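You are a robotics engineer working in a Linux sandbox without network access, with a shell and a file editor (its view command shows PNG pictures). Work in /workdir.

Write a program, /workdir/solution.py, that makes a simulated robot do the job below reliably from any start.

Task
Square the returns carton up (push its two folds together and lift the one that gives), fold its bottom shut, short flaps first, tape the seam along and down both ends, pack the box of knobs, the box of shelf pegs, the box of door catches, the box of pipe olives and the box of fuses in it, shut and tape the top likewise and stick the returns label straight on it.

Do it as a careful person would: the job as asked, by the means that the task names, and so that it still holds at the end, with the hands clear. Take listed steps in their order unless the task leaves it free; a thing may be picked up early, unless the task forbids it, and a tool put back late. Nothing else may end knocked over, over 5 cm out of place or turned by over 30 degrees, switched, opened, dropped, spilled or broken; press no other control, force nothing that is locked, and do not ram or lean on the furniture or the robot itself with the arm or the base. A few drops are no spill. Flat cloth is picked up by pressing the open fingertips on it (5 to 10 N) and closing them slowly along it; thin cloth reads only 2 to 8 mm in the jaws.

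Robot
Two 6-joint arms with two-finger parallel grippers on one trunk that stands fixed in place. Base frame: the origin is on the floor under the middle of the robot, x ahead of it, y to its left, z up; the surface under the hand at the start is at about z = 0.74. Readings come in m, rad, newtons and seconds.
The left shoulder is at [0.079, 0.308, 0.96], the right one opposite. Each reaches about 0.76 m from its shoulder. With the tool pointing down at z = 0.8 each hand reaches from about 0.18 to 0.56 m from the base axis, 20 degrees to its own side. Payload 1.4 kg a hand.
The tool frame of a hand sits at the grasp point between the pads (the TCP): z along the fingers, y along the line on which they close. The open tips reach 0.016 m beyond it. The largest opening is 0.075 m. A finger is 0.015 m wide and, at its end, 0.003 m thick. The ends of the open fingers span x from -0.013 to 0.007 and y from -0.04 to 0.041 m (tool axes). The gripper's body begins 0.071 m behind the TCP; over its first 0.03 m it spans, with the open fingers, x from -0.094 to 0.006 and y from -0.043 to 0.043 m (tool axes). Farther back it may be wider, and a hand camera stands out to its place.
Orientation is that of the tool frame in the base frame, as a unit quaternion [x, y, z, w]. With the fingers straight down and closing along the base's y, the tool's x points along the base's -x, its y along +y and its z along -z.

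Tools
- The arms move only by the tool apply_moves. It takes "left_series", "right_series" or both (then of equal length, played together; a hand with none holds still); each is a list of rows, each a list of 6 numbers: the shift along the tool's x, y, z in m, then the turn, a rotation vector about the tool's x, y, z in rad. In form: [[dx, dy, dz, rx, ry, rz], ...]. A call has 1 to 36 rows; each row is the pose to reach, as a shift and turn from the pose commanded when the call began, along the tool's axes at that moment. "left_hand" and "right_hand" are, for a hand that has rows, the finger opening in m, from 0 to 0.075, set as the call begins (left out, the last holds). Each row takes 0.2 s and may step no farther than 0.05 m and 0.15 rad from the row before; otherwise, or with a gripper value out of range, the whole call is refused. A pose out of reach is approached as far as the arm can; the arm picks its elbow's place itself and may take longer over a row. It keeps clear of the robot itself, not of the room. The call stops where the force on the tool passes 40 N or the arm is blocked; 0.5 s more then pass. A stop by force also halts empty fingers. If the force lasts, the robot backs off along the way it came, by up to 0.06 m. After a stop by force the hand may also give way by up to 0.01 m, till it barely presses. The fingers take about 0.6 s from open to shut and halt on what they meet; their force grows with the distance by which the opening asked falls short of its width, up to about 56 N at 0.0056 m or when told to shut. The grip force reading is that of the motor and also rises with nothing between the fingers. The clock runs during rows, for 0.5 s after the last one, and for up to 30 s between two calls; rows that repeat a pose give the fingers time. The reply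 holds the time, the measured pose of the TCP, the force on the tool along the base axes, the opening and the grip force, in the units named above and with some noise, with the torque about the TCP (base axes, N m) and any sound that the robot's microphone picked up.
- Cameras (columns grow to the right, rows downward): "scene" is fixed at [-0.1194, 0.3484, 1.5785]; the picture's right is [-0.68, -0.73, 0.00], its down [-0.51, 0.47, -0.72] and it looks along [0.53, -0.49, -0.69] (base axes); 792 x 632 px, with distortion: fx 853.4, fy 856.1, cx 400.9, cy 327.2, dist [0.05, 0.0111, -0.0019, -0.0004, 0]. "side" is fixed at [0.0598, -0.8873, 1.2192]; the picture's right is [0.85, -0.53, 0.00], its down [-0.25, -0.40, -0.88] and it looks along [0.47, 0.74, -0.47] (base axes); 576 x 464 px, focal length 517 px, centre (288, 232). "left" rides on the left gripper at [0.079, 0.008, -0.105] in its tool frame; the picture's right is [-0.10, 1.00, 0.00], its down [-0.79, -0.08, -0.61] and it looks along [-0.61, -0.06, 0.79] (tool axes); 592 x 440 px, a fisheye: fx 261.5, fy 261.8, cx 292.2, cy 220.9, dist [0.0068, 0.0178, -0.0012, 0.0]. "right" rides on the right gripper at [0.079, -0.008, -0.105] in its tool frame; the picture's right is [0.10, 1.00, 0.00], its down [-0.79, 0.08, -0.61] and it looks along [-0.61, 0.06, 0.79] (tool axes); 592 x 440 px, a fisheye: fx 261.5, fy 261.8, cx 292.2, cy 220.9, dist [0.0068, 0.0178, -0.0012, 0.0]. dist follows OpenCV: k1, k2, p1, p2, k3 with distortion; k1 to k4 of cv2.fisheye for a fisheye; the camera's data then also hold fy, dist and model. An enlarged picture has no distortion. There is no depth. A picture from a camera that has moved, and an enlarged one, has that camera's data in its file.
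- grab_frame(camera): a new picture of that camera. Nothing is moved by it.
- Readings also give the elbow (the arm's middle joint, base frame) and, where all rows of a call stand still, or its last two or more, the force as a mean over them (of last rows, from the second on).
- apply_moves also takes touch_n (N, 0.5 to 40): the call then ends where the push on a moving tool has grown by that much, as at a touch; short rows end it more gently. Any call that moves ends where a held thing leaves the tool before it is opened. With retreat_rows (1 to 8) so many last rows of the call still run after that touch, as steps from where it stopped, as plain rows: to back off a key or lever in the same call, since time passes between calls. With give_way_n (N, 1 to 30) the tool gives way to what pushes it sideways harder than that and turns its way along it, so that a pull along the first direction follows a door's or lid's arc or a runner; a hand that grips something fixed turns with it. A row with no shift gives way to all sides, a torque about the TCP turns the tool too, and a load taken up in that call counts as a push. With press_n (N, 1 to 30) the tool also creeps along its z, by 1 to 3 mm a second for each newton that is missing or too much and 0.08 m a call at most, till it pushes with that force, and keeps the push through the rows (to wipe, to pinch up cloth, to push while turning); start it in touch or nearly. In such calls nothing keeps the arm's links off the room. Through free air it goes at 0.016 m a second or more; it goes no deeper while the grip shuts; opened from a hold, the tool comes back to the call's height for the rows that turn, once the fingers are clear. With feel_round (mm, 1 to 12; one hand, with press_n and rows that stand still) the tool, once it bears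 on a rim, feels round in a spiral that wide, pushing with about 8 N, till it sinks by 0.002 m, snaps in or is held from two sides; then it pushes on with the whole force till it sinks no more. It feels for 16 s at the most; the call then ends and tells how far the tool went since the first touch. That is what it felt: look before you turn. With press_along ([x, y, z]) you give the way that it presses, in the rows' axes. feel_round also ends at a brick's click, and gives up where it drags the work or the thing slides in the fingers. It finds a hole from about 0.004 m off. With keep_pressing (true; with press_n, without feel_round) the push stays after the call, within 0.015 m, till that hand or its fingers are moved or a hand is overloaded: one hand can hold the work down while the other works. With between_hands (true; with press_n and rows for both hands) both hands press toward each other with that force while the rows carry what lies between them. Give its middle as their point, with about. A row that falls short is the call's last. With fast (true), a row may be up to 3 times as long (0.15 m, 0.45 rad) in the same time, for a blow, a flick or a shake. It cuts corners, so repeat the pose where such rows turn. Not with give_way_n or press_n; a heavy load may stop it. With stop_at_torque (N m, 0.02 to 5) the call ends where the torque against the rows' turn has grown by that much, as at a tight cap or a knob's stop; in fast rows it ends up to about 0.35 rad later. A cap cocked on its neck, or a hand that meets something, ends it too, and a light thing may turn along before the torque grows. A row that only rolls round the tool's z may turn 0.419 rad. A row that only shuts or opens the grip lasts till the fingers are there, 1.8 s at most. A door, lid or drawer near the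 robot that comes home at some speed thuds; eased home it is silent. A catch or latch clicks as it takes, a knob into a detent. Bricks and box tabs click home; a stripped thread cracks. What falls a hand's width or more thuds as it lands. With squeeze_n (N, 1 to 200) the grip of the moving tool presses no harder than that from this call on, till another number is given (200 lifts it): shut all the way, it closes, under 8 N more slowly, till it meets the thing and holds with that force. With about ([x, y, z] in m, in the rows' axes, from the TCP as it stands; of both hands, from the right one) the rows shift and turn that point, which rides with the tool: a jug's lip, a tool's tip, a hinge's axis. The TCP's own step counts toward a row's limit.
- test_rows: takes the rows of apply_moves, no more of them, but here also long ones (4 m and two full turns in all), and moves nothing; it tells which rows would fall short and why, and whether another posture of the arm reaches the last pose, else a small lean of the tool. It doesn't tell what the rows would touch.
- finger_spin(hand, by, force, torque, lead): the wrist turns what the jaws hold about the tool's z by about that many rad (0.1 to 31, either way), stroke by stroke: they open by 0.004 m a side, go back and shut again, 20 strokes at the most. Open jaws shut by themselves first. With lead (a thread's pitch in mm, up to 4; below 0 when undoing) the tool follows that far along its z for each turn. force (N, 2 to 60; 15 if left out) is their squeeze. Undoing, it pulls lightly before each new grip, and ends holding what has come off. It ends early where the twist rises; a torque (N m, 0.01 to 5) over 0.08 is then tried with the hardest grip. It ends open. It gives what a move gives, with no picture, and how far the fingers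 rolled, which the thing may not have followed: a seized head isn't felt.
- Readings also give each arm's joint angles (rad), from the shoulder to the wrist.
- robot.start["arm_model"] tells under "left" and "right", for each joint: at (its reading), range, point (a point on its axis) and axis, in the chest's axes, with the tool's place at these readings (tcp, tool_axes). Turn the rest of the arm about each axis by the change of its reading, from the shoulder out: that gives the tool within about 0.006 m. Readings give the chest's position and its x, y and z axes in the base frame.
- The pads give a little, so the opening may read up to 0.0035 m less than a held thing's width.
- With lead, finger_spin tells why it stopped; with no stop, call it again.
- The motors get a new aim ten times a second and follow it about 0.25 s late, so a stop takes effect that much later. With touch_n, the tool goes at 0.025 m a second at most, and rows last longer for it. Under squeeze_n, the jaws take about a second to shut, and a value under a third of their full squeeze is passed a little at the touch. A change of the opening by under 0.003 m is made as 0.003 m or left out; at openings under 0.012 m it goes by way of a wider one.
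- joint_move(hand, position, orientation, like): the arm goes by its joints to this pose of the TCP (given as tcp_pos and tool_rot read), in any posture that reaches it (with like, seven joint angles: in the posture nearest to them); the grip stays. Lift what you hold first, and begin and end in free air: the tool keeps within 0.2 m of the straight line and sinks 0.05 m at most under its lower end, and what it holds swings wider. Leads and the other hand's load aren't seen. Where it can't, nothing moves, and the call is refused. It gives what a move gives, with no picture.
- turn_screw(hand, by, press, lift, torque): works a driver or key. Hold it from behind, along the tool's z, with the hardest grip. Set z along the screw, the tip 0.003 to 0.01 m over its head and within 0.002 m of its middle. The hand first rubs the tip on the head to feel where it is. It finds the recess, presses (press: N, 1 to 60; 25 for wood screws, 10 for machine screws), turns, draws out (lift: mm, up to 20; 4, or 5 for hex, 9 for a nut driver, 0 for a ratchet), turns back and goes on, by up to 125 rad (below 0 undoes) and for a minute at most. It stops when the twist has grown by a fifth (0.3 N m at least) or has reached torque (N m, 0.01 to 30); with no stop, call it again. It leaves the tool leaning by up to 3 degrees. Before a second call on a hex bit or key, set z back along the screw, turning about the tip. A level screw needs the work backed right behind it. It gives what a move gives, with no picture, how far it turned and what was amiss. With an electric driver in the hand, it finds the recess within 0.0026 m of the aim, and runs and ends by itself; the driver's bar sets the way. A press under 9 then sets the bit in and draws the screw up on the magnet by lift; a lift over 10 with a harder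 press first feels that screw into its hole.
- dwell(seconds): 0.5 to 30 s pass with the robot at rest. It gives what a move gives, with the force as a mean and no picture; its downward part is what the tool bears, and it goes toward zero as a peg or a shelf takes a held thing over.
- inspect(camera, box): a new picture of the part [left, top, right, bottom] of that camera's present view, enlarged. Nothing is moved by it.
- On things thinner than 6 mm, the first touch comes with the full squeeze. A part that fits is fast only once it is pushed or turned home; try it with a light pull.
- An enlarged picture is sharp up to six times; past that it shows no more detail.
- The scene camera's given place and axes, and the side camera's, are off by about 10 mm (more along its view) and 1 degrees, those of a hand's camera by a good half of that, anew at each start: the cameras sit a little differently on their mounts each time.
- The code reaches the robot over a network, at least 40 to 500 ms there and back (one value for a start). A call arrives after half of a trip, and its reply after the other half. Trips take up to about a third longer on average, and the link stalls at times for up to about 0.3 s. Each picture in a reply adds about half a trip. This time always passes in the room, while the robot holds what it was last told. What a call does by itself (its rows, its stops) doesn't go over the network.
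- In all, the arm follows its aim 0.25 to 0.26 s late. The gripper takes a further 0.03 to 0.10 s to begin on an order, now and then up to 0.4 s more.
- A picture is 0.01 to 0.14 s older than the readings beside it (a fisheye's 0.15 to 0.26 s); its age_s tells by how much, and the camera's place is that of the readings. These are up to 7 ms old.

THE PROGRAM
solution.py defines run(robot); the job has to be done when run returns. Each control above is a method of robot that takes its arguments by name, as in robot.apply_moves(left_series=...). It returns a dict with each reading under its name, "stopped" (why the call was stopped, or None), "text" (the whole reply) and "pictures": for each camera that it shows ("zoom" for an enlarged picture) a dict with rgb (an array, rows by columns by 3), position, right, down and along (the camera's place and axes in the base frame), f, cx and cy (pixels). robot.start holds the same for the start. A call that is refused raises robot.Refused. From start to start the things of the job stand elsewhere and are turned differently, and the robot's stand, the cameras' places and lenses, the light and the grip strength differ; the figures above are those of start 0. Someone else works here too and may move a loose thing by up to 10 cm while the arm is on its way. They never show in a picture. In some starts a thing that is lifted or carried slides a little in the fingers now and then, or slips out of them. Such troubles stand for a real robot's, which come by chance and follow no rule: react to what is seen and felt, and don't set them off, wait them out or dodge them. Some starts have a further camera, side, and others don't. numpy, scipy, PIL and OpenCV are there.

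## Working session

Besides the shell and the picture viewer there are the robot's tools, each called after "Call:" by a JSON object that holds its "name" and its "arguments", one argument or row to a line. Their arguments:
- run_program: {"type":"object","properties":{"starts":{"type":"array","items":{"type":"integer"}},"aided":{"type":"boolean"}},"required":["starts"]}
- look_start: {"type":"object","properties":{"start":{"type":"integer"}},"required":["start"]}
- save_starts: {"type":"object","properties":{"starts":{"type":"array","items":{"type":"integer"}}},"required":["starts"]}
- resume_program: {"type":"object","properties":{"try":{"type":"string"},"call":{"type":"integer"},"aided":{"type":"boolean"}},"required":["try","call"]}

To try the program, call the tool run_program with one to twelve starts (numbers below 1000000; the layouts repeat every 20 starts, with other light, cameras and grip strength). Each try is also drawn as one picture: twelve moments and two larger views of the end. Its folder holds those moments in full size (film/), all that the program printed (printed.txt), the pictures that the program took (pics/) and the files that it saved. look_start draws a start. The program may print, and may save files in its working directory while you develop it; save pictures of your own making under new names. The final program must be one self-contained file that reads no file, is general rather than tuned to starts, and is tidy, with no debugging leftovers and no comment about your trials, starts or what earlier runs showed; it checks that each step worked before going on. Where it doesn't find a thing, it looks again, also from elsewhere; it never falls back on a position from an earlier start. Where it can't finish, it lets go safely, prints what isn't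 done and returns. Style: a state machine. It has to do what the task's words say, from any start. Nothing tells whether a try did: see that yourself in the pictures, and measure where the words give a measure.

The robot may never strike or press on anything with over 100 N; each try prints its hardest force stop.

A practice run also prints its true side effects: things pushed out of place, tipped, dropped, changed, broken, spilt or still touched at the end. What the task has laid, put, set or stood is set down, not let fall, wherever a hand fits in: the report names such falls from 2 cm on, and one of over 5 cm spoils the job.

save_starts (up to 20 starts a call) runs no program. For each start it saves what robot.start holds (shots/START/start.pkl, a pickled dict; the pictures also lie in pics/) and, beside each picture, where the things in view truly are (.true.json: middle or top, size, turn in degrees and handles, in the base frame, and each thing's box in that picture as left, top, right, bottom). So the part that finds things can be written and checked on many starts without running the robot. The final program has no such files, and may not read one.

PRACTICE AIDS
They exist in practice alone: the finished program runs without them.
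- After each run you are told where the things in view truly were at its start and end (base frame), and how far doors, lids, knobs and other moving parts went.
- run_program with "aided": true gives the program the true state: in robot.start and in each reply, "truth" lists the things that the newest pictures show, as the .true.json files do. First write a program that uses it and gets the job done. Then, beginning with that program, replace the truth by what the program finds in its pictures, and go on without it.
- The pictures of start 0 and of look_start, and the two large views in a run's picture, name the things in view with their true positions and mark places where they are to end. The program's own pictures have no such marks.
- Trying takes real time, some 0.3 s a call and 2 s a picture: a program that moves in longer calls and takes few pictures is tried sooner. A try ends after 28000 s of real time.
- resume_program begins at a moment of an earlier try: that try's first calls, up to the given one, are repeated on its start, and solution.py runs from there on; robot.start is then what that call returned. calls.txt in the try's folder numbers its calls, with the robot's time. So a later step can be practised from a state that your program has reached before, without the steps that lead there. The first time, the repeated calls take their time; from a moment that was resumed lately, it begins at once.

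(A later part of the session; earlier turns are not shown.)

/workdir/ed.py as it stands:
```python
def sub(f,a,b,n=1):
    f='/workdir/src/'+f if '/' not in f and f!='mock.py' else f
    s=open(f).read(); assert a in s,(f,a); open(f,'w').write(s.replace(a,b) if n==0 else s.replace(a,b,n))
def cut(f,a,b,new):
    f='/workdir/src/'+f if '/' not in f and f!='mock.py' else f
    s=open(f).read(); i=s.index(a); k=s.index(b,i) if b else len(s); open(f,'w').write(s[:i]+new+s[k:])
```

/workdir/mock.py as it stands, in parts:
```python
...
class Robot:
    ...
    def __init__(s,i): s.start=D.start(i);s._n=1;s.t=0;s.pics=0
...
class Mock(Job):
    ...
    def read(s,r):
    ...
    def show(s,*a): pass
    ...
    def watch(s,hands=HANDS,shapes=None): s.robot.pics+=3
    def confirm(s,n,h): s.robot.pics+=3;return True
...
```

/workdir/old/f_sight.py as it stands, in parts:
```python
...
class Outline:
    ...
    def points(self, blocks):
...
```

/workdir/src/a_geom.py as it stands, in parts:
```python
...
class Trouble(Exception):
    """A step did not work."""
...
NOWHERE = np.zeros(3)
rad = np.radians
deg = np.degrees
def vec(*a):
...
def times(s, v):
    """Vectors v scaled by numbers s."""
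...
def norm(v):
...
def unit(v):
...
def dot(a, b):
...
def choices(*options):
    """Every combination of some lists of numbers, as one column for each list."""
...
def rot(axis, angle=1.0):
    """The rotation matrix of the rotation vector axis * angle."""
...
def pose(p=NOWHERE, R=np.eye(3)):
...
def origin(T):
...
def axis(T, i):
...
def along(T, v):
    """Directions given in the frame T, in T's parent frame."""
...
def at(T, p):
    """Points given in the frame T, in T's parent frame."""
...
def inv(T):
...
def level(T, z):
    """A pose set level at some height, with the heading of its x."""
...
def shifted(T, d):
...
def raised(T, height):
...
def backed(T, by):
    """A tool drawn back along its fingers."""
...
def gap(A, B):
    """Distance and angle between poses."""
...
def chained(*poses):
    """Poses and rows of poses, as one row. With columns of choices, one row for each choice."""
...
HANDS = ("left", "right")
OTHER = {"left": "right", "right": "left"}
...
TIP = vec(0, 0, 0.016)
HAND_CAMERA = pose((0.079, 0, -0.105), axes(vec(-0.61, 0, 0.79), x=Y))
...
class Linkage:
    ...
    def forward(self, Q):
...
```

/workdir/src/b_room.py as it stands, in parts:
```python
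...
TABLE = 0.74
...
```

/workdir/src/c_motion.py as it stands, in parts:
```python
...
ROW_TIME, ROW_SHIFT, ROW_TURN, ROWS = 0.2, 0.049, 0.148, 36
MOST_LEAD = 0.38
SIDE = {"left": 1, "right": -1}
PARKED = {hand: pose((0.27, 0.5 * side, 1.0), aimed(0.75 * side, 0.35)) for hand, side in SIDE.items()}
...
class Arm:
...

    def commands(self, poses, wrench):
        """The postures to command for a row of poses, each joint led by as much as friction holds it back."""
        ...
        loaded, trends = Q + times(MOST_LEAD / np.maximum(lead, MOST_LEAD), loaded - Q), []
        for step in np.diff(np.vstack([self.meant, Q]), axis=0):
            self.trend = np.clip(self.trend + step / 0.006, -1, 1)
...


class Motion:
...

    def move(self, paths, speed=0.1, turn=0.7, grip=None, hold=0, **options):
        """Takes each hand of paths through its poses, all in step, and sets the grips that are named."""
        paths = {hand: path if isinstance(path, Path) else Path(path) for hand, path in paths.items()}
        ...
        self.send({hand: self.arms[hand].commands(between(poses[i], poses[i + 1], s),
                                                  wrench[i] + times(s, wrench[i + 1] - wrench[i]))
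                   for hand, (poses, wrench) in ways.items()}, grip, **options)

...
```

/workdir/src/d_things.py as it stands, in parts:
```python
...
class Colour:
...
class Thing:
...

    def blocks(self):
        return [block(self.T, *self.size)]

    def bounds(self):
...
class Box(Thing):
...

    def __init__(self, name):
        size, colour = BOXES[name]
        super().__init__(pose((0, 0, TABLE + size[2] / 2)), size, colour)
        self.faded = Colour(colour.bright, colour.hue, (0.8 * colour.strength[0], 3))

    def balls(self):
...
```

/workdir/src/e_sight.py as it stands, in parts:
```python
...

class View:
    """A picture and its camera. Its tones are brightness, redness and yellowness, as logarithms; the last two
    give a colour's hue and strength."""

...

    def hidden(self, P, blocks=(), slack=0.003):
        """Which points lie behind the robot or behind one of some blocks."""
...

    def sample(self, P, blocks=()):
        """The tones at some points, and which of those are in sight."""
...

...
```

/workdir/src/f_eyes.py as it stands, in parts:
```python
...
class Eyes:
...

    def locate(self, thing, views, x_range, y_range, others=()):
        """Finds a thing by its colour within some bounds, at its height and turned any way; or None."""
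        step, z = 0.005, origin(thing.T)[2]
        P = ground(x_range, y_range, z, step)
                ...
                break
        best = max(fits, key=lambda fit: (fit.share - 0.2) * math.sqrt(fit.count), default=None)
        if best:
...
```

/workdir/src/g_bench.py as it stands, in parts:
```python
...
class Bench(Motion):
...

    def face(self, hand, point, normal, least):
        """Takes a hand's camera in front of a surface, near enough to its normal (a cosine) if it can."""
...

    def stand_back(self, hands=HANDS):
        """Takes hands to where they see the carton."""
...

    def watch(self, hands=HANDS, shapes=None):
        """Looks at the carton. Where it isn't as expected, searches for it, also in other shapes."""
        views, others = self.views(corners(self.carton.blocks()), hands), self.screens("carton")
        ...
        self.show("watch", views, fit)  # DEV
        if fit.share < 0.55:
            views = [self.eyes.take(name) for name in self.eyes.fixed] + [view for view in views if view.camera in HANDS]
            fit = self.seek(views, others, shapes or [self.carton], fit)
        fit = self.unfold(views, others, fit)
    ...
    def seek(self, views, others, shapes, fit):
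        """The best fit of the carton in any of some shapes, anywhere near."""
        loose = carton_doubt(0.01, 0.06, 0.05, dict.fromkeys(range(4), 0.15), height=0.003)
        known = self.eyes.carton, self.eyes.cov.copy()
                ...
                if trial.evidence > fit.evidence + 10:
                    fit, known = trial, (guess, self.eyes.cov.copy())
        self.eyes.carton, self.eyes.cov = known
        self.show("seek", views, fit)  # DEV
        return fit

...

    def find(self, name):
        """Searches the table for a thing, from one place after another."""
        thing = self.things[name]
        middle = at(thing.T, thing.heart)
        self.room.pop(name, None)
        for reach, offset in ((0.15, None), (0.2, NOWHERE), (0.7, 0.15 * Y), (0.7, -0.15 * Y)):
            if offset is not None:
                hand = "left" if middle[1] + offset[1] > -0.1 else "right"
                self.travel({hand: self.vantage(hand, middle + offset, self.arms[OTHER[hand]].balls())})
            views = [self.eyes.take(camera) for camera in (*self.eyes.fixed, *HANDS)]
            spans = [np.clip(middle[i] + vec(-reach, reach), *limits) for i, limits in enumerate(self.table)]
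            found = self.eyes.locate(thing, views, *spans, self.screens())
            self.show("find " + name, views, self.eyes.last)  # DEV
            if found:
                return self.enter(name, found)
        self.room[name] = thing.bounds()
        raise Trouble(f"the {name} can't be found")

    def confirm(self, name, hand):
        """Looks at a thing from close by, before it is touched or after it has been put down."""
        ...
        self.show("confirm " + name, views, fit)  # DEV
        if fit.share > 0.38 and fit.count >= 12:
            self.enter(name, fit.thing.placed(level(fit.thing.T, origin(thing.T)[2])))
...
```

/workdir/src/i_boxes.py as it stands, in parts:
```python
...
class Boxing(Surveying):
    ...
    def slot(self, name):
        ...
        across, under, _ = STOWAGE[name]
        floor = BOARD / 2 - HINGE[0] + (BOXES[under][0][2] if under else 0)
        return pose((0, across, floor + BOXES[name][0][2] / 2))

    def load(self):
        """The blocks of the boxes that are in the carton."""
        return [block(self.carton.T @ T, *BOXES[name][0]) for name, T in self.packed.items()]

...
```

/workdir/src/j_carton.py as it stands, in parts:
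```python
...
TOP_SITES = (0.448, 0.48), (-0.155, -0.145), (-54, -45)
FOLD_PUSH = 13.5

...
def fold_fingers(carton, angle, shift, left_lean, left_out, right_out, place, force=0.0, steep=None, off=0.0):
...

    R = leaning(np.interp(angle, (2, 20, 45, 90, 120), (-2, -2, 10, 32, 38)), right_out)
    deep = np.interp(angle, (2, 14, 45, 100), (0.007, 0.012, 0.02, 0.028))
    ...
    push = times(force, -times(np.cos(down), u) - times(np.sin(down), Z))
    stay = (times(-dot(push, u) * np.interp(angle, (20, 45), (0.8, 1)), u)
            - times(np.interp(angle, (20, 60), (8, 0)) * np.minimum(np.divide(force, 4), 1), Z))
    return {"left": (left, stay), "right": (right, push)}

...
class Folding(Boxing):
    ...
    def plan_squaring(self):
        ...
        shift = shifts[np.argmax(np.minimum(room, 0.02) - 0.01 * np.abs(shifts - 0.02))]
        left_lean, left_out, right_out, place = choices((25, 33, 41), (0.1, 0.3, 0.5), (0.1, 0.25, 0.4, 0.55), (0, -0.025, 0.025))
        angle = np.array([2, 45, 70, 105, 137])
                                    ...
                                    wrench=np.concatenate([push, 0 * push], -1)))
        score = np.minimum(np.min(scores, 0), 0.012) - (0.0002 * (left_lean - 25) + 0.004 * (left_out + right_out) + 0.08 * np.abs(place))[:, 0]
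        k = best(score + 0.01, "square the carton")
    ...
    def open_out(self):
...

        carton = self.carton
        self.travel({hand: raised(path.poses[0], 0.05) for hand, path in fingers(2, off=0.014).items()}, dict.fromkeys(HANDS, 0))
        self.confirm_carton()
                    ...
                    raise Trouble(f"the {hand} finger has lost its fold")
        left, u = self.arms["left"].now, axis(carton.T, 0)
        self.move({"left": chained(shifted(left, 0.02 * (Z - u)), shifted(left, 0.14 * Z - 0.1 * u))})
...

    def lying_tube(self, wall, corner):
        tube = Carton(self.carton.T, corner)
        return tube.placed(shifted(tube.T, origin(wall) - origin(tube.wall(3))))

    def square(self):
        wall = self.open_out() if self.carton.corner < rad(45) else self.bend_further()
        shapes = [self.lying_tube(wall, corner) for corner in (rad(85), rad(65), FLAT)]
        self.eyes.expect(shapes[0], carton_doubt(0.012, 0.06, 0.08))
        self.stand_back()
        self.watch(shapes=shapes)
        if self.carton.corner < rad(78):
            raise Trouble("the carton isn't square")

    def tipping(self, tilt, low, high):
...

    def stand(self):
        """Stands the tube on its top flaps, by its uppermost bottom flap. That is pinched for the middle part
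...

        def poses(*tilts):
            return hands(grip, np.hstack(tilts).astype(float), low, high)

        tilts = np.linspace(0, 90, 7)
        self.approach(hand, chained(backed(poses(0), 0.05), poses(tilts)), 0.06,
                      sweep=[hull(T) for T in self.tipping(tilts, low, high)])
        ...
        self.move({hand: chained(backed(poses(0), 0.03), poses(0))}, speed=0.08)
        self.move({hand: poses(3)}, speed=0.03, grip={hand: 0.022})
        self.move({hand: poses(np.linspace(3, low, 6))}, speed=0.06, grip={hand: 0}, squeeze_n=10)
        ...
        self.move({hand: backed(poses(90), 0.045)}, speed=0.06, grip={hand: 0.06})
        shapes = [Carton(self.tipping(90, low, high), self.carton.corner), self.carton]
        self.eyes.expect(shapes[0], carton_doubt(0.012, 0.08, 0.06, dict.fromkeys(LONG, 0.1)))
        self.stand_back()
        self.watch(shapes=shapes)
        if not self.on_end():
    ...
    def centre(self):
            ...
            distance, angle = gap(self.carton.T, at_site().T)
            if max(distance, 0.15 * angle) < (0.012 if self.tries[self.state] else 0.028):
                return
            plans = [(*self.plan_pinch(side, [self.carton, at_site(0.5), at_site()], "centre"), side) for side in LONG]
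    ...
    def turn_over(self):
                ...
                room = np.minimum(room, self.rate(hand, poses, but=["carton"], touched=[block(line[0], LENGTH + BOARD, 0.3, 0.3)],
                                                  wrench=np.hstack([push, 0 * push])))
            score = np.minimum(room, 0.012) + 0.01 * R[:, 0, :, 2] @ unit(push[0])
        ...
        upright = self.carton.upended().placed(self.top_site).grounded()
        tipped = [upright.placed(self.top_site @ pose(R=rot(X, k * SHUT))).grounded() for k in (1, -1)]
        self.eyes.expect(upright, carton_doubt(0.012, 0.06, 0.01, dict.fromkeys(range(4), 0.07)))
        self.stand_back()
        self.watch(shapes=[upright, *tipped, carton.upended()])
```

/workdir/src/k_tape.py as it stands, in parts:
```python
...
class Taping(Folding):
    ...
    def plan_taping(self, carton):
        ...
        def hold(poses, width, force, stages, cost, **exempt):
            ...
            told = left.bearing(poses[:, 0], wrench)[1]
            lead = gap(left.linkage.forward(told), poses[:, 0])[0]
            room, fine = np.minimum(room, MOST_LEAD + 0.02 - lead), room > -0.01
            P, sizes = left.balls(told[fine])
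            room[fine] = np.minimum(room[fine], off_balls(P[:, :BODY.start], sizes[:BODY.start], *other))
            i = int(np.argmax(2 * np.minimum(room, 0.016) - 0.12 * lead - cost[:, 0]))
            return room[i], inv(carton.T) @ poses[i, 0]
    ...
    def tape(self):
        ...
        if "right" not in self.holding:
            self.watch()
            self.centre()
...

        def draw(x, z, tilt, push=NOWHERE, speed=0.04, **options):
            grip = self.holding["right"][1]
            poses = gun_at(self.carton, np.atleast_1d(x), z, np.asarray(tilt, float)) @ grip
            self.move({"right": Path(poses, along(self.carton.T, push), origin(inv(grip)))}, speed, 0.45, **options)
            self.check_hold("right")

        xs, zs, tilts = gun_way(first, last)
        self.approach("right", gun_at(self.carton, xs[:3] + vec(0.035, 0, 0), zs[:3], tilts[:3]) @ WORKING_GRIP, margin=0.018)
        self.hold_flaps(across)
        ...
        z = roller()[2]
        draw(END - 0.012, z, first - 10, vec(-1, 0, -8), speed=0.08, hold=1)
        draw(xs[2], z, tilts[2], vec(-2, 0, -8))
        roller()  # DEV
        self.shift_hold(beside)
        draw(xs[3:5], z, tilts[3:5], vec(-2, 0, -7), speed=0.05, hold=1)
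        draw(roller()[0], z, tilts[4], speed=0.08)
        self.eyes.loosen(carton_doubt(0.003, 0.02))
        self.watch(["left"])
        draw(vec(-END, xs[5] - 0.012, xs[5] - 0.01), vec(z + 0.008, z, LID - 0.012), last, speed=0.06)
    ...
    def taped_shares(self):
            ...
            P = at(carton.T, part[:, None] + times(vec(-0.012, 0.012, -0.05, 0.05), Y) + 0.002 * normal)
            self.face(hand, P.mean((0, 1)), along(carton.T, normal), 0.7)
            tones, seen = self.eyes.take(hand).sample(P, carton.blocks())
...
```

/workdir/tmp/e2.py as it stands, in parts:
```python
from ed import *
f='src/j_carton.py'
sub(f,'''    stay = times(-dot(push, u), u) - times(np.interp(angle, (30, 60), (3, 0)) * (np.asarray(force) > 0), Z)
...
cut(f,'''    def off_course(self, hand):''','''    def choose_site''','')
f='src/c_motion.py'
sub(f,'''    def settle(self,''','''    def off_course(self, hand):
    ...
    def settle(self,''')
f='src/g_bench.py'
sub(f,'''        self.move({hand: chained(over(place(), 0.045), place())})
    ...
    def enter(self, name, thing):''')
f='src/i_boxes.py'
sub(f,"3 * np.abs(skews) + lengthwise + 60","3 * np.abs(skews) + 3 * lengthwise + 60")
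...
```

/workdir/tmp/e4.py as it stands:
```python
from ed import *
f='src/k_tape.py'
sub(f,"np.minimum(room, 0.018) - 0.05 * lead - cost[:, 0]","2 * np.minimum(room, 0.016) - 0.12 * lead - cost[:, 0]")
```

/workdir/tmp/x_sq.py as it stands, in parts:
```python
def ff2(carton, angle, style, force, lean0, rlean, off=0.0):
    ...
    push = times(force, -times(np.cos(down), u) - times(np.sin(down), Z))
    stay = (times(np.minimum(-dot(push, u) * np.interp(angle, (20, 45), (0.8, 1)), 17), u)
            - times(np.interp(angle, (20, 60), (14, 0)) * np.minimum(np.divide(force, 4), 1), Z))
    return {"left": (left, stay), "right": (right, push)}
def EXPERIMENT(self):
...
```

```bash
cd /workdir; cp -r src bak/src_1850; ./py - <<'E'
from ed import *
f='src/c_motion.py'
sub(f,'MOST_LEAD = 0.38\n','')
cut(f,'    def commands(self, poses, wrench):','        for step in np.diff','''    def strain(self, poses, loaded):
        """How far commanded postures lie ahead of their poses, as a share of what an arm bears for long."""
        distance, angle = gap(self.linkage.forward(loaded), poses)
        return np.maximum(distance / 0.12, angle / 0.42)

    def commands(self, poses, wrench, brief=False):
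        """The postures to command for a row of poses, each joint led by as much as friction holds it back."""
        (Q, loaded), trends = self.bearing(poses, wrench), []
        if not brief:
            loaded = Q + times(1 / np.maximum(self.strain(poses, loaded), 1), loaded - Q)
''')
sub(f,'grip=None, hold=0, **options):\n        """Takes each hand','grip=None, hold=0, brief=False, **options):\n        """Takes each hand')
sub(f,'wrench[i] + times(s, wrench[i + 1] - wrench[i]))','wrench[i] + times(s, wrench[i + 1] - wrench[i]), brief)')
f='src/k_tape.py'
sub(f,'''            lead = gap(left.linkage.forward(told), poses[:, 0])[0]
            room, fine = np.minimum(room, MOST_LEAD + 0.02 - lead), room > -0.01''','''            strain = left.strain(poses[:, 0], told)
            room, fine = np.minimum(room, 0.13 - 0.11 * strain), room > -0.01''')
sub(f,'- 0.12 * lead - cost','- 0.014 * strain - cost')
sub(f,'''        def draw(x, z, tilt, push=NOWHERE, speed=0.04, **options):
            grip = self.holding["right"][1]
            poses = gun_at(self.carton, np.atleast_1d(x), z, np.asarray(tilt, float)) @ grip
''','''        def draw(x, z, tilt, push=NOWHERE, speed=0.04, lead=NOWHERE, **options):
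            grip = self.holding["right"][1]
            poses = shifted(gun_at(self.carton, np.atleast_1d(x), z, np.asarray(tilt, float)) @ grip, along(self.carton.T, lead))
''')
sub(f,'''        xs, zs, tilts = gun_way(first, last)
        self.approach''','''        def roll(places, z, lead):
            """Rolls along the seam from place to place, steering by where the roller has got to."""
            for x in places:
                draw(x, z, np.interp(x, xs[4:0:-1], tilts[4:0:-1]), -7.5 * Z, 0.05, lead)
                lead = np.clip(lead + (vec(x, 0, 0) - roller()) * (0.8, 0.6, 0), -0.02, 0.02)
            return lead

        xs, zs, tilts = gun_way(first, last)
        self.approach''')
cut(f,'''        draw(END - 0.012, z, first - 10, vec(-1, 0, -8)''','''        self.eyes.loosen(carton_doubt(0.003, 0.02))
        self.watch(["left"])''','''        draw(END - 0.012, z, first - 10, vec(-1, 0, -8), speed=0.08, hold=1)
        lead = roll((0.085, xs[2] - 0.01), z, NOWHERE)
        self.shift_hold(beside)
        lead = roll((0.025, -0.015, -0.055, -0.085, -0.1, xs[4]), z, lead)
        draw(roller()[0], z, tilts[4], speed=0.08)
''')
f='src/j_carton.py'
sub(f,'FOLD_PUSH = 13.5','FOLD_PUSH, HARD_PUSH = 13, 27')
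sub(f,'(-2, -2, 10, 32, 38)','(0, 7, 15, 32, 38)')
cut(f,'    stay = (times(-dot(push, u)','    return {"left": (left, stay)','''    stay = (times(np.minimum(-dot(push, u) * np.interp(angle, (20, 45), (0.8, 1)), 17), u)
            - times(np.interp(angle, (24, 60), (14, 0)) * np.minimum(np.divide(force, 8), 1), Z))
''')
cut(f,'        left_lean, left_out, right_out, place = choices((25','        score = np.minimum(np.min(scores','''        left_lean, left_out, right_out, place = choices((15, 23, 31, 39), (0.1, 0.3, 0.5), (0.1, 0.25, 0.4, 0.55), (0, -0.025, 0.025))
        angle = np.array([2, 21, 45, 70, 105, 137])
        fingers = fold_fingers(carton, angle, shift * np.interp(angle, (70, 105), (0, 1)), left_lean, left_out, right_out,
                               place, vec(FOLD_PUSH, HARD_PUSH - 2, 7, 5.5, 5.5, 6))
        before = fold_fingers(carton, angle[:1], 0, left_lean, left_out, right_out, place, off=0.014)
        scores = []
        for hand, (poses, push) in fingers.items():
            count = len(angle) - (hand == "left")
            poses, push = chained(raised(before[hand][0], 0.04), poses[:, :count]), np.insert(push[:count], 0, 0, 0)
            scores.append(self.rate(hand, poses, but=("table", "carton"), gripped=self.room["table"],
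                                    wrench=np.hstack([push, np.cross(along(poses, TIP), push).mean(0)])))
''')
sub(f,'0.0002 * (left_lean - 25)','0.0004 * (left_lean - 15)')
cut(f,'''        carton = self.carton
        self.travel({hand: raised(path.poses[0], 0.05)''','''        left, u = self.arms["left"].now''','''        def follow(angles):
            self.move(fingers(angles, np.minimum(FOLD_PUSH, 5 / np.sin(rad(np.minimum(angles, 65))))), speed=0.05, turn=0.4)
            for hand in HANDS:
                if norm(self.off_course(hand)) > 0.06:
                    raise Trouble(f"the {hand} finger has lost its fold")

        def span():
            return norm(at(self.arms["left"].now, TIP) - at(self.arms["right"].now, TIP))

        carton = self.carton
        start = max(deg(carton.corner), 2)
        self.travel({hand: raised(path.poses[0], 0.05) for hand, path in fingers(start, off=0.014).items()}, dict.fromkeys(HANDS, 0))
        self.confirm_carton()
        carton = self.carton
        self.move({hand: raised(path.poses, vec(0.03, 0.005)) for hand, path in fingers(start, off=0.014).items()})
        self.settle(*HANDS)
        self.move({hand: raised(path.poses, -0.002) for hand, path in fingers(start, off=0.01).items()}, speed=0.05)
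        self.move(fingers(start, 3), speed=0.05)
        flat = span()
        for most in (HARD_PUSH, HARD_PUSH + 3, HARD_PUSH + 6) if start < 10 else ():
            follow(np.linspace(2, 12, 5))
            self.move(fingers(vec(15, 18, 21, 24, 27), vec(18, most - 4, most, most - 5, 12)), speed=0.15, brief=True)
            follow(np.linspace(30, 42, 5))
            note("  span", round(flat, 4), round(span(), 4))  # DEV
            if span() < flat - 0.008:
                break
        else:
            if start < 10:
                raise Trouble("neither fold gives")
        follow(np.linspace(max(start, 45 * (start < 10)), 105, 20))
''')
f='src/j_carton.py'
cut(f,'    def stand(self):','        def poses(*tilts):','''    def standing(self, grip, tilt, low, high):
        """The tool's poses on the uppermost flap as the tube is tipped. It turns only from low to high."""
        flap = inv(self.carton.T) @ self.carton.flap(1, self.carton.flaps[1, 1])
        turned, placed = (self.tipping(t, low, high) @ flap @ grip for t in (np.clip(tilt, low, high), tilt))
        return pose(origin(placed), turned[..., :3, :3])

    def plan_standing(self):
        grips, cost = flap_pinches(1, np.arange(-60, 61, 10))
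        plans = []
        for hand, low, high in [(hand, low, high) for hand in HANDS for low in (15, 28, 38) for high in (70, 80)]:
            room = 1
            for tilt in (0, low, (low + high) / 2, high, 90):
                poses = self.standing(grips, np.array([tilt], float), low, high)
                solid, flap = apart(self.carton.placed(self.tipping(tilt, low, high)), 1)
                poses = chained(backed(poses, 0.04), poses) if tilt in (0, 90) else poses
                room = np.minimum(room, self.rate(hand, poses, 0.04, ["carton"], solid, gripped=flap))
            score = np.minimum(room, 0.015) - 1.5 * cost + 0.0001 * (high - low) - 0.005 * (low > 30) + self.whim(len(cost))
            plans.append((score.max(), hand, grips[np.argmax(score), 0], low, high))
        return plans[best(np.array([plan[0] for plan in plans]) + 0.006, "stand the carton up")][1:]

    def stand(self):
        """Stands the tube on its top flaps, by its uppermost bottom flap. That is pinched for the middle part
        of the way; before and after, it lies loosely between the fingers."""
        hand, grip, low, high = self.plan_standing()
        note("  stand", hand, low, high, origin(grip).round(3), axis(grip, 2).round(2))  # DEV

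''')
sub(f,'return hands(grip, np.hstack(tilts).astype(float), low, high)','return self.standing(grip, np.hstack(tilts).astype(float), low, high)')
sub(f,'self.approach(hand, chained(backed(poses(0), 0.05), poses(tilts)), 0.06,','self.approach(hand, chained(backed(poses(0), 0.045), poses(tilts)), 0.06,')
sub(f,'speed=0.03, grip={hand: 0.022})','speed=0.03, grip={hand: 0.022 if low < 30 else 0.03})')
sub(f,'''            if max(distance, 0.15 * angle) < (0.012 if self.tries[self.state] else 0.028):
                return''','''            if max(distance, 0.15 * angle) < (0.016 if self.tries[self.state] else 0.028) or self.least(LONG) > 70:
                return''')
E
grep -n "def off_blocks" -A22 src/b_room.py; grep -n "def carton_doubt" -A8 src/*.py; cat allmock.sh; sed -n 1,200p mock.py | head -120
```

```text
28:def off_blocks(P, blocks):
29-    """Distance from points to the nearest of some blocks, below zero inside."""
30-    flat = P.reshape(-1, 3).T
31-    least = np.full(flat.shape[1], 1.0)
32-    for T, half in blocks:
33-        d = np.abs(T[:3, :3].T @ (flat - T[:3, 3:])) - half[:, None]
34-        out = np.maximum(d, 0)
35-        least = np.minimum(least, np.sqrt((out * out).sum(0)) + np.minimum(d.max(0), 0))
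36-    return least.reshape(P.shape[:-1])
37-
38-
39-def off_balls(P, radii, middles, sizes):
40-    """For each posture, the least gap between two sets of balls."""
41-    square = dot(P, P)[..., None] + dot(middles, middles)[..., None, :] - 2 * P @ np.swapaxes(middles, -1, -2)
42-    return (np.sqrt(np.maximum(square, 0)) - radii[:, None] - sizes).min((-1, -2))
43-
44-
45-def gaps_of(balls, solid, touched=(), gripped=(), other=None):
46-    """The least gap of an arm in each posture, to itself, to blocks and to other balls. The fingertips and
47-    what they hold may meet the blocks that are touched, the whole fingers those that are gripped."""
48-    P, radii = balls
49-    first = FORE.start - 3
50-    least = off_balls(P[..., BODY.start:, :], radii[BODY.start:], P[..., :4, :], radii[:4])
src/f_eyes.py:20:def carton_doubt(shift, turn, shear=0.02, flaps=None, **more):
src/f_eyes.py-21-    """How far off the carton may be; flaps tells it for some of those at its upper end."""
src/f_eyes.py-22-    return np.concatenate([doubt(shift, turn, **more), [shear], [(flaps or {}).get(side, 0.03) for side in range(4)], [0.02] * 4])
src/f_eyes.py-23-
src/f_eyes.py-24-
src/f_eyes.py-25-def nudge_between(A, B):
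src/f_eyes.py-26-    return np.concatenate([origin(B) - origin(A), rotvec(B[..., :3, :3] @ np.swapaxes(A[..., :3, :3], -1, -2))], -1)
src/f_eyes.py-27-
src/f_eyes.py-28-
#!/bin/bash
cd /workdir; export OMP_NUM_THREADS=1 OPENBLAS_NUM_THREADS=1
(python3 mock.py $(seq 0 9) > tmp/s_a.txt 2>&1 & python3 mock.py $(seq 10 19) > tmp/s_b.txt 2>&1; wait); cat tmp/s_a.txt tmp/s_b.txt | grep -v "^Not done" | cut -c1-200
"""Planning dry run with fake vision: python3 mock.py START... (uses src/)"""
import sys,os,glob,time,traceback
sys.path.insert(0,'/workdir')
import devlib as D
exec(''.join(open(f).read() for f in sorted(glob.glob('/workdir/src/*.py'))))
LEFT=[.33,.23,.31,.33,.28,.32,.27,.39,.29,.37,.32,.42,.22,.37,.28,.32,.32,.40,.33,.32]
class Refused(Exception): pass
class Robot:
    Refused=Refused
    def __init__(s,i): s.start=D.start(i);s._n=1;s.t=0;s.pics=0
    def dwell(s,seconds): s.t+=seconds
    def apply_moves(s,**k):
        n=max(len(k.get(h+'_series',[])) for h in HANDS);assert 0<n<=36;s._n+=1;s.t+=0.2*n+0.8
        for h in HANDS:
            if h+'_hand' in k:
                w=k[h+'_hand'];assert 0<=w<=0.075;s.job.arms[h].width=w if w>0 else s.job.between
        return {'stopped':None,'time_s':s.t}
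class Mock(Job):
    between=0.0004
    def read(s,r):
        s.reply=r
        for a in s.arms.values():
            a.readings=(a.meant+a.linkage.give*a.sent)/(1+a.linkage.give)
            spare=np.minimum(a.meant-JOINT_LOW,JOINT_HIGH-a.meant).min()
            if spare<0.0: note('!!! limit',a.hand,a.meant.round(2))
        s.heard+=['snap']
        return r
    def move(s,paths,*a,**k):
        for h,p in paths.items():
            P=p.poses if isinstance(p,Path) else np.reshape(p,(-1,4,4));m=s.arms[h].linkage.inverse(P)[1].min()
            if m<0.0: note('!!! REACH',h,round(m,2),traceback.extract_stack()[-2].name,traceback.extract_stack()[-2].lineno)
        return Job.move(s,paths,*a,**k)
    def trace(s,*a): pass
    def show(s,*a): pass
    def checkpoint(s):
        note(f'=== {s.state.name} t={s.robot.t:.0f} calls {s.robot._n} pics {s.robot.pics} cpu {time.time()-s.t0:.0f}');return s.state.name in STOP
    def survey(s):
        T=D.truth(s.i);c=T['returns carton'];R=rot(Z,rad(c['yaw']))@rot(X,SHUT)
        s.eyes.expect(Carton(pose(vec(*c['centre'][:2],0.7436)+R@heading(FLAT)*0.085,R),FLAT),np.zeros(15))
        g=GUNS[s.i];front=g['table'][0][0];left=LEFT[s.i]
        s.table=(front,0.9),(left-1.18,left)
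        s.room['card']=g['card'] or [block(lying(front+0.45,-0.38,TABLE,0)@pose(R=rot(Y,rad(12)))@pose((0.1,0,0.16)),0.2,0.46,0.36)]
        for n in BOXES:
            t=T['box of '+n];s.enter(n,Box(n).placed(lying(*t['centre'],rad(t['yaw']))))
        t=T['returns label'];s.enter(LABEL,Label().placed(lying(*t['centre'],rad(t['yaw']+90))))
        s.enter(GUN,Gun().placed(g['gun']));s.gun_home=g['gun'];s.robot.t+=45;s.robot.pics+=18
    def watch(s,hands=HANDS,shapes=None): s.robot.pics+=3
    def confirm(s,n,h): s.robot.pics+=3;return True
    def grasp(s,hand,name,grip,*a):
        s.between=np.abs(axis(grip,1))@(2*s.things[name].bounds()[0][1]);Job.grasp(s,hand,name,grip,*a);s.between=0.0004
    def pinch(s,h): s.between=0.003;Job.pinch(s,h);s.between=0.0004
    def check_packed(s,n): s.face('right',origin(s.carton.T@s.packed[n]),Z,0.97);s.robot.pics+=1
    def gauge_gun(s): s.robot.pics+=3
    def check_tape(s):
        for h,p,n in(('right',vec(0,0,LID),Z),('right',vec(END,0,0.03),X),('left',vec(-END,0,0.03),-X)): s.face(h,at(s.carton.T,p),along(s.carton.T,n),0.7)
        return True
    def check_label(s,side): pass
    def recover(s):
        tb=traceback.extract_tb(sys.exc_info()[2]);print(' > '.join(f.name for f in tb[1:]));pickle.dump(plain(s),open('fail.pkl','wb'))
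        s.tries[s.state]=99
GUNS=pickle.load(open('/workdir/tmp/guns.pkl','rb'))
TRIES=4
def main():
    STOP=os.environ.get('STOP','').split()
    for i in map(int,sys.argv[1:]):
        os.makedirs(f'/workdir/tmp/mock/{i}',exist_ok=True);os.chdir(f'/workdir/tmp/mock/{i}');os.system('rm -f trace.txt')
        r=Robot(i);j=Mock(r);r.job=j;j.i=i;j.t0=time.time();print(i,end=' ')
        try: j.run()
        except Exception: print(traceback.format_exc()[-600:])
        sys.stdout.flush()

def plot(j,extra=(),S=520):
    im=np.full((int(.75*S),int(1.0*S),3),255,np.uint8)
    def px(P): return np.stack([(0.45-P[...,1])*S,(0.85-P[...,0])*S],-1).round().astype(np.int32)
    def poly(b,c,fill=False):
        h=cv2.convexHull(px(corners([b])))
        cv2.fillConvexPoly(im,h,c) if fill else cv2.polylines(im,[h],True,c,1,cv2.LINE_AA)
    (f,_),(r,l)=j.table;poly(block(pose(((f+.9)/2,(r+l)/2,0)),.9-f,l-r,1),(225,240,250),True)
    for h in HANDS: cv2.circle(im,tuple(px(SHOULDER[h]).tolist()),int(.48*S),(170,170,170),1)
    col={'knobs':(160,0,130),'shelf pegs':(0,150,0),'door catches':(0,120,255),'pipe olives':(220,80,0),'fuses':(0,200,220)}
    for n,B in j.room.items():
        if n in FIXTURES: continue
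        for b in B: poly(b,col.get(n,(80,80,80)),n in col)
    for b,c in extra: poly(b,c)
    cv2.putText(im,str(j.i),(5,20),0,.7,(0,0,0),2);return im
if __name__=='__main__': main()
```

```bash
cd /workdir; cat runs/04[7-9]*/trace.txt runs/05[0-3]*/trace.txt | grep "see confirm\|see find" | sed 's/.*see \(confirm\|find\) \([a-z ]*\) \[.*share \([0-9.]*\) n \([0-9]*\).*/\3 \4 \1 \2/' | sort | head -24 | tr '\n' ';'; cat src/h_survey.py
```

```text
  see find fuses: nothing;  see find fuses: nothing;0.21 19 find door catches;0.21 28 find door catches;0.22 59 confirm door catches;0.24 29 find door catches;0.32 37 find door catches;0.32 72 find door catches;0.34 29 find door catches;0.47 15 find fuses;0.50 30 find fuses;0.51 47 find door catches;0.52 67 confirm pipe olives;0.67 91 confirm knobs;0.68 193 confirm tape gun;0.69 68 find pipe olives;0.70 71 confirm fuses;0.72 76 confirm pipe olives;0.72 79 confirm pipe olives;0.74 101 find tape gun;0.75 194 confirm tape gun;0.75 60 confirm fuses;0.75 64 confirm fuses;0.76 183 confirm tape gun;

# ----------------------------------------------------------------------------
# The survey: the flat carton shows the arms' errors, then everything else is found.
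# ----------------------------------------------------------------------------
GUN, LABEL = "tape gun", "label"
WORK_AREA = (0.1, 0.9), (-0.9, 0.45)


def step_in(profile, places, low, high):
    """Where, between two bounds, a profile rises most."""
    rise = np.correlate(np.pad(profile, 8, "edge"), np.sign(np.arange(-8, 9)), "valid")
    return float(places[np.argmax(np.where((places > low) & (places < high), rise, -np.inf))])


class Surveying(Bench):
    def survey(self):
        self.room = {**FIXTURES, "unseen": [block(pose((0.7, 0, TABLE)), 1.1, 3, 0.2), block(pose((0.9, 0, 1)), 0.56, 3, 0.6)]}
        self.find_flat_carton()
        views = self.calibrate()
        views += self.overview(vec(0.45, 0.14, TABLE), vec(0.48, -0.58, TABLE))
        views += [self.eyes.take(name) for name in self.eyes.fixed]
        for view in views[-len(self.eyes.fixed):]:
            if not self.learn_from(view) and view.camera == "scene" and len(Outline(view, self.carton).uv) > 60:
                raise Moved("the carton has moved")
        self.eyes.pin()
        del self.room["unseen"]
        self.find_table([self.eyes.aligned(view) for view in views])
        self.find_things(views)

    def find_flat_carton(self):
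        for attempt in range(2):
            view = self.eyes.take("scene")
            fits = []
            for guess in search([view], flat_carton(0.45, -0.25, -SHUT), 0.26, rad(np.arange(-49, 50, 3.5))):
                self.eyes.expect(guess, carton_doubt(0.03, 0.04, 0.003, dict.fromkeys(range(4), 0.01)))
                fits.append((self.eyes.fit([view], starts=(24, 4, 1)), guess))
            fit, guess = max(fits, key=lambda pair: pair[0].evidence)
            self.show("flat", [view], fit)  # DEV
            if fit.share > 0.65 and fit.count > 50:
                return self.eyes.believe(fit)
            self.travel(PARKED)
        raise Trouble("the carton isn't seen")

    def learn_from(self, view):
        fit = self.eyes.fit([view], starts=(100, 10, 1))
        self.show("learn", [view], fit)  # DEV
        good = fit.count > 45 and fit.share > 0.62
        if good:
            self.eyes.believe(fit)
        return good

    def calibrate(self):
        """Looks at the carton from the postures that tell most of the arms' errors."""
        views, learnt = [], dict.fromkeys(HANDS, 0)
        for turn in range(9):
            goals = {}
            for hand in HANDS[::1 if turn % 2 else -1]:
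                target = origin(self.carton.T) + 0.05 * SIDE[hand] * Y
                other = self.swept(OTHER[hand], goals[OTHER[hand]], OPEN) if goals else None
                goals[hand] = self.vantage(hand, target, other, (0.27, 0.35, 0.43), lambda Q, T: (
                    (0.5 if turn else 0.05) * self.eyes.gains(hand, Q)
                    + 20 * np.minimum(SIDE[hand] * (origin(T)[:, 1] - target[1]) - 0.02, 0)))
            self.travel(goals)
            self.robot.dwell(seconds=0.5)
            for hand in HANDS:
                views.append(self.eyes.take(hand))
                learnt[hand] += self.learn_from(views[-1])
            if min(learnt.values()) >= 5:
                return views
        raise Trouble("the hands' cameras don't make out the carton")

    def overview(self, *targets):
        """A view of a point from each hand."""
        left = self.vantage("left", targets[0], None, (0.34, 0.42), lambda Q, T: 3 * axis(T, 2) @ -Z)
        right = self.vantage("right", targets[1], self.swept("left", left, OPEN), (0.34, 0.42), lambda Q, T: 3 * axis(T, 2) @ -Z)
        self.travel({"left": left, "right": right})
        views = [self.eyes.take(hand) for hand in HANDS]
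        for view in views:
            self.learn_from(view)
        return views

    def find_table(self, views):
        """Finds the table's front edge and its ends, and the card that stands on it."""
        P = ground(*WORK_AREA, TABLE, 0.005)
        xs, ys = P[:, 0, 0], P[0, :, 1]
        wood = mosaic(views, P, WOOD)[0]
        middle = origin(self.carton.T)
        front = step_in(wood[:, np.abs(ys - middle[1]) < 0.45].mean(1), xs, 0, middle[0] - 0.02)
        across = wood[(xs > front + 0.02) & (xs < front + 0.35)].mean(0)
        self.table = (front, 0.9), (step_in(across, ys, -1, middle[1] - 0.35), step_in(-across, ys, middle[1] + 0.35, 1))
        parts, count = ndimage.label((mosaic(views, P, WHITE)[0] > 0.55) & (P[..., 0] > middle[0] + 0.1)
                                     & (np.abs(P[..., 1] - middle[1]) < 0.4))
        card = parts == 1 + np.argmax(np.bincount(parts.ravel(), minlength=2)[1:])
        wide = np.flatnonzero(card.sum(0) > 2)
        if len(wide) > 20:
            x, y = xs[card[:, wide].argmax(0)], ys[wide]
            half = len(y) // 3
            slope = np.median((x[half:] - x[:-half]) / (y[half:] - y[:-half]))
            y = y[np.abs(x - slope * y - np.median(x - slope * y)) < 0.02][[0, -1]].mean(), np.median(x - slope * y)
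            foot = lying(y[1] + slope * y[0], y[0], TABLE, -math.atan(slope))
            self.room["card"] = [block(foot @ pose(R=rot(Y, rad(12))) @ pose((0.1, 0, 0.16)), 0.2, 0.46, 0.36)]
            note("card", origin(foot).round(3), deg(-math.atan(slope)).round())  # DEV
        note("table", np.round(self.table, 3).tolist())  # DEV

    def find_things(self, views):
        middle = origin(self.carton.T)
        (front, back), (right, left) = self.table
        wanted = [(GUN, Gun(), (right, middle[1] - 0.1))] + [(name, Box(name), (middle[1], left)) for name in BOXES]
        for name, thing, across in wanted + [(LABEL, Label(), (middle[1] + 0.1, left))]:
            found = self.eyes.locate(thing, views, (front, back), across, self.blocks((*FIXTURES, "carton")))
            self.show("locate " + name, views, self.eyes.last)  # DEV
            if found:
                self.enter(name, found)
            else:
                self.things[name] = thing.placed(shifted(thing.T, vec(middle[0], np.mean(across), 0)))
        for name in [name for name in self.things if name not in self.room]:
            self.find(name)
        self.gun_home = self.things[GUN].T

    def enter(self, name, thing):
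        if name == LABEL and axis(thing.T, 0)[0] < 0:
            thing = thing.placed(thing.T @ pose(R=rot(Z, math.pi)))
        super().enter(name, thing)
```

```bash
cd /workdir; ./py - <<'E'
from ed import *
sub('src/j_carton.py','wrench=np.hstack([push, np.cross(along(poses, TIP), push).mean(0)])))','wrench=np.hstack([push, 0 * push])))')
# sight lines
f='src/e_sight.py'
sub(f,'''class View:
''','''def screened(eye, P, blocks, slack=0.003):
    """Which points lie behind one of some blocks, as seen from an eye or from one eye each."""
    far = norm(P - eye)
    out = np.zeros(far.shape, bool)
    for T, half in blocks:
        start, way = (eye - origin(T)) @ T[:3, :3], unit(P - eye) @ T[:3, :3] + 1e-12
        a, b = (-half - start) / way, (half - start) / way
        enter, leave = np.minimum(a, b).max(-1), np.maximum(a, b).min(-1)
        out |= (enter + 2e-4 < leave) & (enter > 0) & (enter < far - slack)
    return out


class View:
''')
cut(f,'    def hidden(self, P, blocks=(), slack=0.003):','    def sample(','''    def hidden(self, P, blocks=()):
        """Which points lie behind the robot or behind one of some blocks."""
        eye = origin(self.T)
        to = self.screen[:, :3] - eye
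        ahead = unit(P - eye) @ to.T
        near = (ahead > 0) & (ahead < norm(P - eye)[:, None]) & (dot(to, to) - ahead ** 2 < self.screen[:, 3] ** 2)
        return near.any(1) | screened(eye, P, blocks)

''')
f='src/g_bench.py'
cut(f,'    def face(self','    def stand_back','''    def face(self, hand, points, normal, least):
        """Takes a hand's camera to where it sees some points of a surface, near enough to its normal (a cosine)."""
        def worth(Q, poses):
            eyes = origin(poses @ HAND_CAMERA)
            return 10 * (np.minimum(unit(eyes - middle) @ normal, least) - screened(eyes[:, None], points, self.carton.blocks()).mean(1))

        middle = points.mean(0)
        self.travel({hand: self.vantage(hand, middle, self.arms[OTHER[hand]].balls(), (0.22, 0.28, 0.36), worth)})

''')
sub(f,'''        if fit.share < 0.55:
            views =''','''        if fit.share < 0.68:
            views =''')
sub(f,'''    def watch(self, hands=HANDS, shapes=None):
        """Looks at the carton. Where it isn't as expected, searches for it, also in other shapes."""''','''    def shapes(self):
        """The shapes that the carton may have come to."""
        return [self.carton]

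    def watch(self, hands=HANDS):
        """Looks at the carton. Where it isn't as expected, searches for it, also in other shapes."""''')
sub(f,'fit = self.seek(views, others, shapes or [self.carton], fit)','fit = self.seek(views, others, self.shapes(), fit)')
sub(f,'''        loose = carton_doubt(0.01, 0.06, 0.05, dict''','''        loose = carton_doubt(0.01, 0.06, 0.1, dict''')
sub(f,'''                    fit, known = trial, (guess, self.eyes.cov.copy())
''','''                    fit, known = trial, (guess, self.eyes.cov.copy())
            if fit.share > 0.85:
                break
''')
cut(f,'    def find(self, name):','    def confirm(self, name','''    def find(self, name):
        """Searches the table for a thing, from one place after another."""
        thing = self.things[name]
        middle = at(thing.T, thing.heart)
        self.room.pop(name, None)
        for reach, offset in ((0.15, None), (0.2, NOWHERE), (0.7, 0.15 * Y), (0.7, -0.15 * Y)):
            if offset is not None:
                hand = "left" if middle[1] + offset[1] > -0.1 else "right"
                self.travel({hand: self.vantage(hand, middle + offset, self.arms[OTHER[hand]].balls())})
            views = [self.eyes.take(camera) for camera in (*self.eyes.fixed, *HANDS)]
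            spans = [np.clip(middle[i] + vec(-reach, reach), *limits) for i, limits in enumerate(self.table)]
            found = self.eyes.locate(thing.postures(), views, *spans, self.screens(), 0.6 if offset is None else 0.45)
            self.show("find " + name, views, self.eyes.last)  # DEV
            if found:
                return self.enter(name, found)
        self.room[name] = thing.bounds()
        raise Trouble(f"the {name} can't be found")

''')
sub(f,'if fit.share > 0.38 and fit.count >= 12:','if fit.share > 0.45 and fit.count >= 12:')
f='src/f_eyes.py'
sub(f,'''    def locate(self, thing, views, x_range, y_range, others=()):
        """Finds a thing by its colour within some bounds, at its height and turned any way; or None."""
''','''    def candidates(self, thing, views, x_range, y_range, others):
        """Fits of a thing where its colour shows within some bounds, at its height and turned any way."""
''')
cut(f,'        best = max(fits, key=lambda fit: (fit.share - 0.2)',None,'') if False else None
s=open(f).read();i=s.index('        best = max(fits, key=lambda fit: (fit.share - 0.2)')
s=s[:i]+'''        return fits

    def locate(self, postures, views, x_range, y_range, others, least=0.4):
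        """A thing found in one of its postures, with at least some share of its outline seen; or None."""
        best, score = None, 0
        for thing in postures:
            fits = self.candidates(thing, views, x_range, y_range, others)
            if fits:
                fit = max(fits, key=lambda fit: (fit.share - 0.2) * math.sqrt(fit.count))
                fit = self.refine(fit.thing, views, doubt(0.003, 0.06), others, starts=(16, 1))
                if fit.count >= 12 and fit.share > max(least, score):
                    best, score = thing.placed(level(fit.thing.T, origin(thing.T)[2])), fit.share + 0.05
                    self.last = fit  # DEV
            if score > 0.88:
                break
        if not best: self.last = None  # DEV
        return best
'''
open(f,'w').write(s)
sub('src/h_survey.py','found = self.eyes.locate(thing, views,','found = self.eyes.locate([thing], views,')
f='src/d_things.py'
sub(f,'''    def blocks(self):
        return [block(self.T, *self.size)]
''','''    def postures(self):
        """The thing in each of the ways that it can lie on the table."""
        return [self]

    def blocks(self):
        return [block(self.T, *self.size)]
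''')
sub(f,'''    def __init__(self, name):
        size, colour = BOXES[name]
        super().__init__(pose((0, 0, TABLE + size[2] / 2)), size, colour)
        self.faded = Colour(colour.bright, colour.hue, (0.8 * colour.strength[0], 3))
''','''    def __init__(self, name, order=(0, 1, 2)):
        size, colour = np.take(BOXES[name][0], order), BOXES[name][1]
        super().__init__(pose((0, 0, TABLE + size[2] / 2)), size, colour)
        self.name, self.faded = name, Colour(colour.bright, colour.hue, (0.8 * colour.strength[0], 3))

    def postures(self):
        """Flat, on a side, and on end."""
        return [Box(self.name, order) for order in ((0, 1, 2), (0, 2, 1), (1, 2, 0))]
''')
f='src/i_boxes.py'
sub(f,'''        floor = BOARD / 2 - HINGE[0] + (BOXES[under][0][2] if under else 0)
        return pose((0, across, floor + BOXES[name][0][2] / 2))''','''        floor = BOARD / 2 - HINGE[0] + (self.things[under].size[2] if under else 0)
        return pose((0, across, floor + self.things[name].size[2] / 2))''')
sub(f,'block(self.carton.T @ T, *BOXES[name][0])','block(self.carton.T @ T, *self.things[name].size)')
s=open(f).read();i=s.index('    def check_packed')
s=s[:i]+'''    def look_inside(self, box):
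        """A view of the place in the carton where a box should lie, and what may hide it there."""
        self.face("right", corners(box.blocks())[1::2], Z, 0.97)
        return [self.eyes.take("right")], [*self.carton.blocks(), *self.load()]

    def check_packed(self, name):
        """Sees how a box has come to lie in the carton."""
        box = self.things[name].placed(self.carton.T @ self.packed.pop(name))
        views, hiding = self.look_inside(box)
        fit = self.eyes.refine(box, views, doubt(0.005, 0.08, 0.003, 0.03), hiding, starts=(16, 1))
        self.show(f"packed {name}", views, fit)  # DEV
        self.packed[name] = inv(self.carton.T) @ (fit.thing.T if fit.share > 0.4 else box.T)
        if fit.share < 0.15:
            self.find(name)

    def find(self, name):
        """A box that isn't on the table, and was last over the carton, has gone into it."""
        x, y, _ = at(inv(self.carton.T), origin(self.things[name].T))
        try:
            super().find(name)
            self.packed.pop(name, None)
        except Trouble:
            if name not in BOXES or self.state is not State.PACK or max(abs(x) - LENGTH / 2, abs(y) - WIDTH / 2) > 0.03:
                raise
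            del self.room[name]
            self.packed.setdefault(name, self.slot(name))
'''
open(f,'w').write(s)
f='src/j_carton.py'
sub(f,'''        shapes = [self.lying_tube(wall, corner) for corner in (rad(85), rad(65), FLAT)]
        self.eyes.expect(shapes[0], carton_doubt(0.012, 0.06, 0.08))
        self.stand_back()
        self.watch(shapes=shapes)''','''        self.eyes.expect(self.lying_tube(wall, rad(85)), carton_doubt(0.012, 0.06, 0.08))
        self.stand_back()
        self.watch()''')
sub(f,'''        shapes = [Carton(self.tipping(90, low, high), self.carton.corner), self.carton]
        self.eyes.expect(shapes[0], carton_doubt(0.012, 0.08, 0.06, dict.fromkeys(LONG, 0.1)))
        self.stand_back()
        self.watch(shapes=shapes)''','''        upright = Carton(self.tipping(90, low, high), self.carton.corner)
        self.eyes.expect(upright, carton_doubt(0.012, 0.08, 0.06, dict.fromkeys(LONG, 0.1)))
        self.stand_back()
        self.watch()''')
sub(f,'''        tipped = [upright.placed(self.top_site @ pose(R=rot(X, k * SHUT))).grounded() for k in (1, -1)]
''','')
sub(f,'self.watch(shapes=[upright, *tipped, carton.upended()])','self.watch()')
sub(f,'''    def lying_tube(self, wall, corner):
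        tube = Carton(self.carton.T, corner)
        return tube.placed(shifted(tube.T, origin(wall) - origin(tube.wall(3))))
''','''    def lying_tube(self, wall, corner):
        tube = Carton(self.carton.T, corner)
        return tube.placed(shifted(tube.T, origin(wall) - origin(tube.wall(3))))

    def shapes(self):
        carton = self.carton
        if self.state <= State.SQUARE:
            return [carton, *(self.lying_tube(carton.wall(3), rad(corner)) for corner in (2, 16, 32, 50, 68, 85))]
        if self.state in (State.STAND, State.TURN):
            rolls = [carton.placed(carton.T @ pose(R=rot(X, k * SHUT))).grounded() for k in (1, -1, 2)]
            return [carton, *rolls]
        return [carton]
''')
sub('src/k_tape.py','self.face(hand, P.mean((0, 1)), along(carton.T, normal), 0.7)','self.face(hand, P[::4, 0], along(carton.T, normal), 0.7)')
s=open('mock.py').read()
s=s.replace("s.face('right',origin(s.carton.T@s.packed[n]),Z,0.97)","s.look_inside.__func__ and s.face('right',corners(s.things[n].placed(s.carton.T@s.packed[n]).blocks())[1::2],Z,0.97)").replace("s.face(h,at(s.carton.T,p),","s.face(h,at(s.carton.T,p)[None],")
open('mock.py','w').write(s)
E
grep -n "def corners" -A6 src/*.py; grep -n "def choices" -A6 src/*.py; grep -n "def level" -A5 src/*.py; grep -l "find fuses" runs/*/trace.txt; grep -h "find fuses\|TROUBLE CLEAR" runs/05[12]*/trace.txt | cut -c1-200 | head
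```

```text
src/b_room.py:14:def corners(blocks):
src/b_room.py-15-    signs = np.hstack(choices(*[(-1, 1)] * 3))
src/b_room.py-16-    return np.concatenate([at(T, signs * half) for T, half in blocks])
src/b_room.py-17-
src/b_room.py-18-
src/b_room.py-19-def spread(blocks):
src/b_room.py-20-    """Twenty-five points across the middle of each block."""
src/a_geom.py:66:def choices(*options):
src/a_geom.py-67-    """Every combination of some lists of numbers, as one column for each list."""
src/a_geom.py-68-    return [column.reshape(-1, 1) for column in np.meshgrid(*options, indexing="ij")]
src/a_geom.py-69-
src/a_geom.py-70-
src/a_geom.py-71-def rot(axis, angle=1.0):
src/a_geom.py-72-    """The rotation matrix of the rotation vector axis * angle."""
src/a_geom.py:124:def level(T, z):
src/a_geom.py-125-    """A pose set level at some height, with the heading of its x."""
src/a_geom.py-126-    return lying(*origin(T)[:2], z, yaw_of(axis(T, 0)))
src/a_geom.py-127-
src/a_geom.py-128-
src/a_geom.py-129-def shifted(T, d):
runs/051_start5/trace.txt
runs/053_start13/trace.txt
!!! TROUBLE CLEAR stopped in row 6 (right hand): the force on the tool passed its limit at 40 N (the readings are from after the stop)
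  see find fuses [32] sc+si+le+ri share 0.50 n 30 0.50/0.50/- p [ 0.541 -0.004  0.754] yaw 1.4 TRUE [0.55, -0.007, 0.754] 2.0 0
!!! TROUBLE CLEAR stopped in row 6 (right hand): the held thing left the tool
!!! TROUBLE CLEAR right hand out of reach, approached as far as the arm can
```

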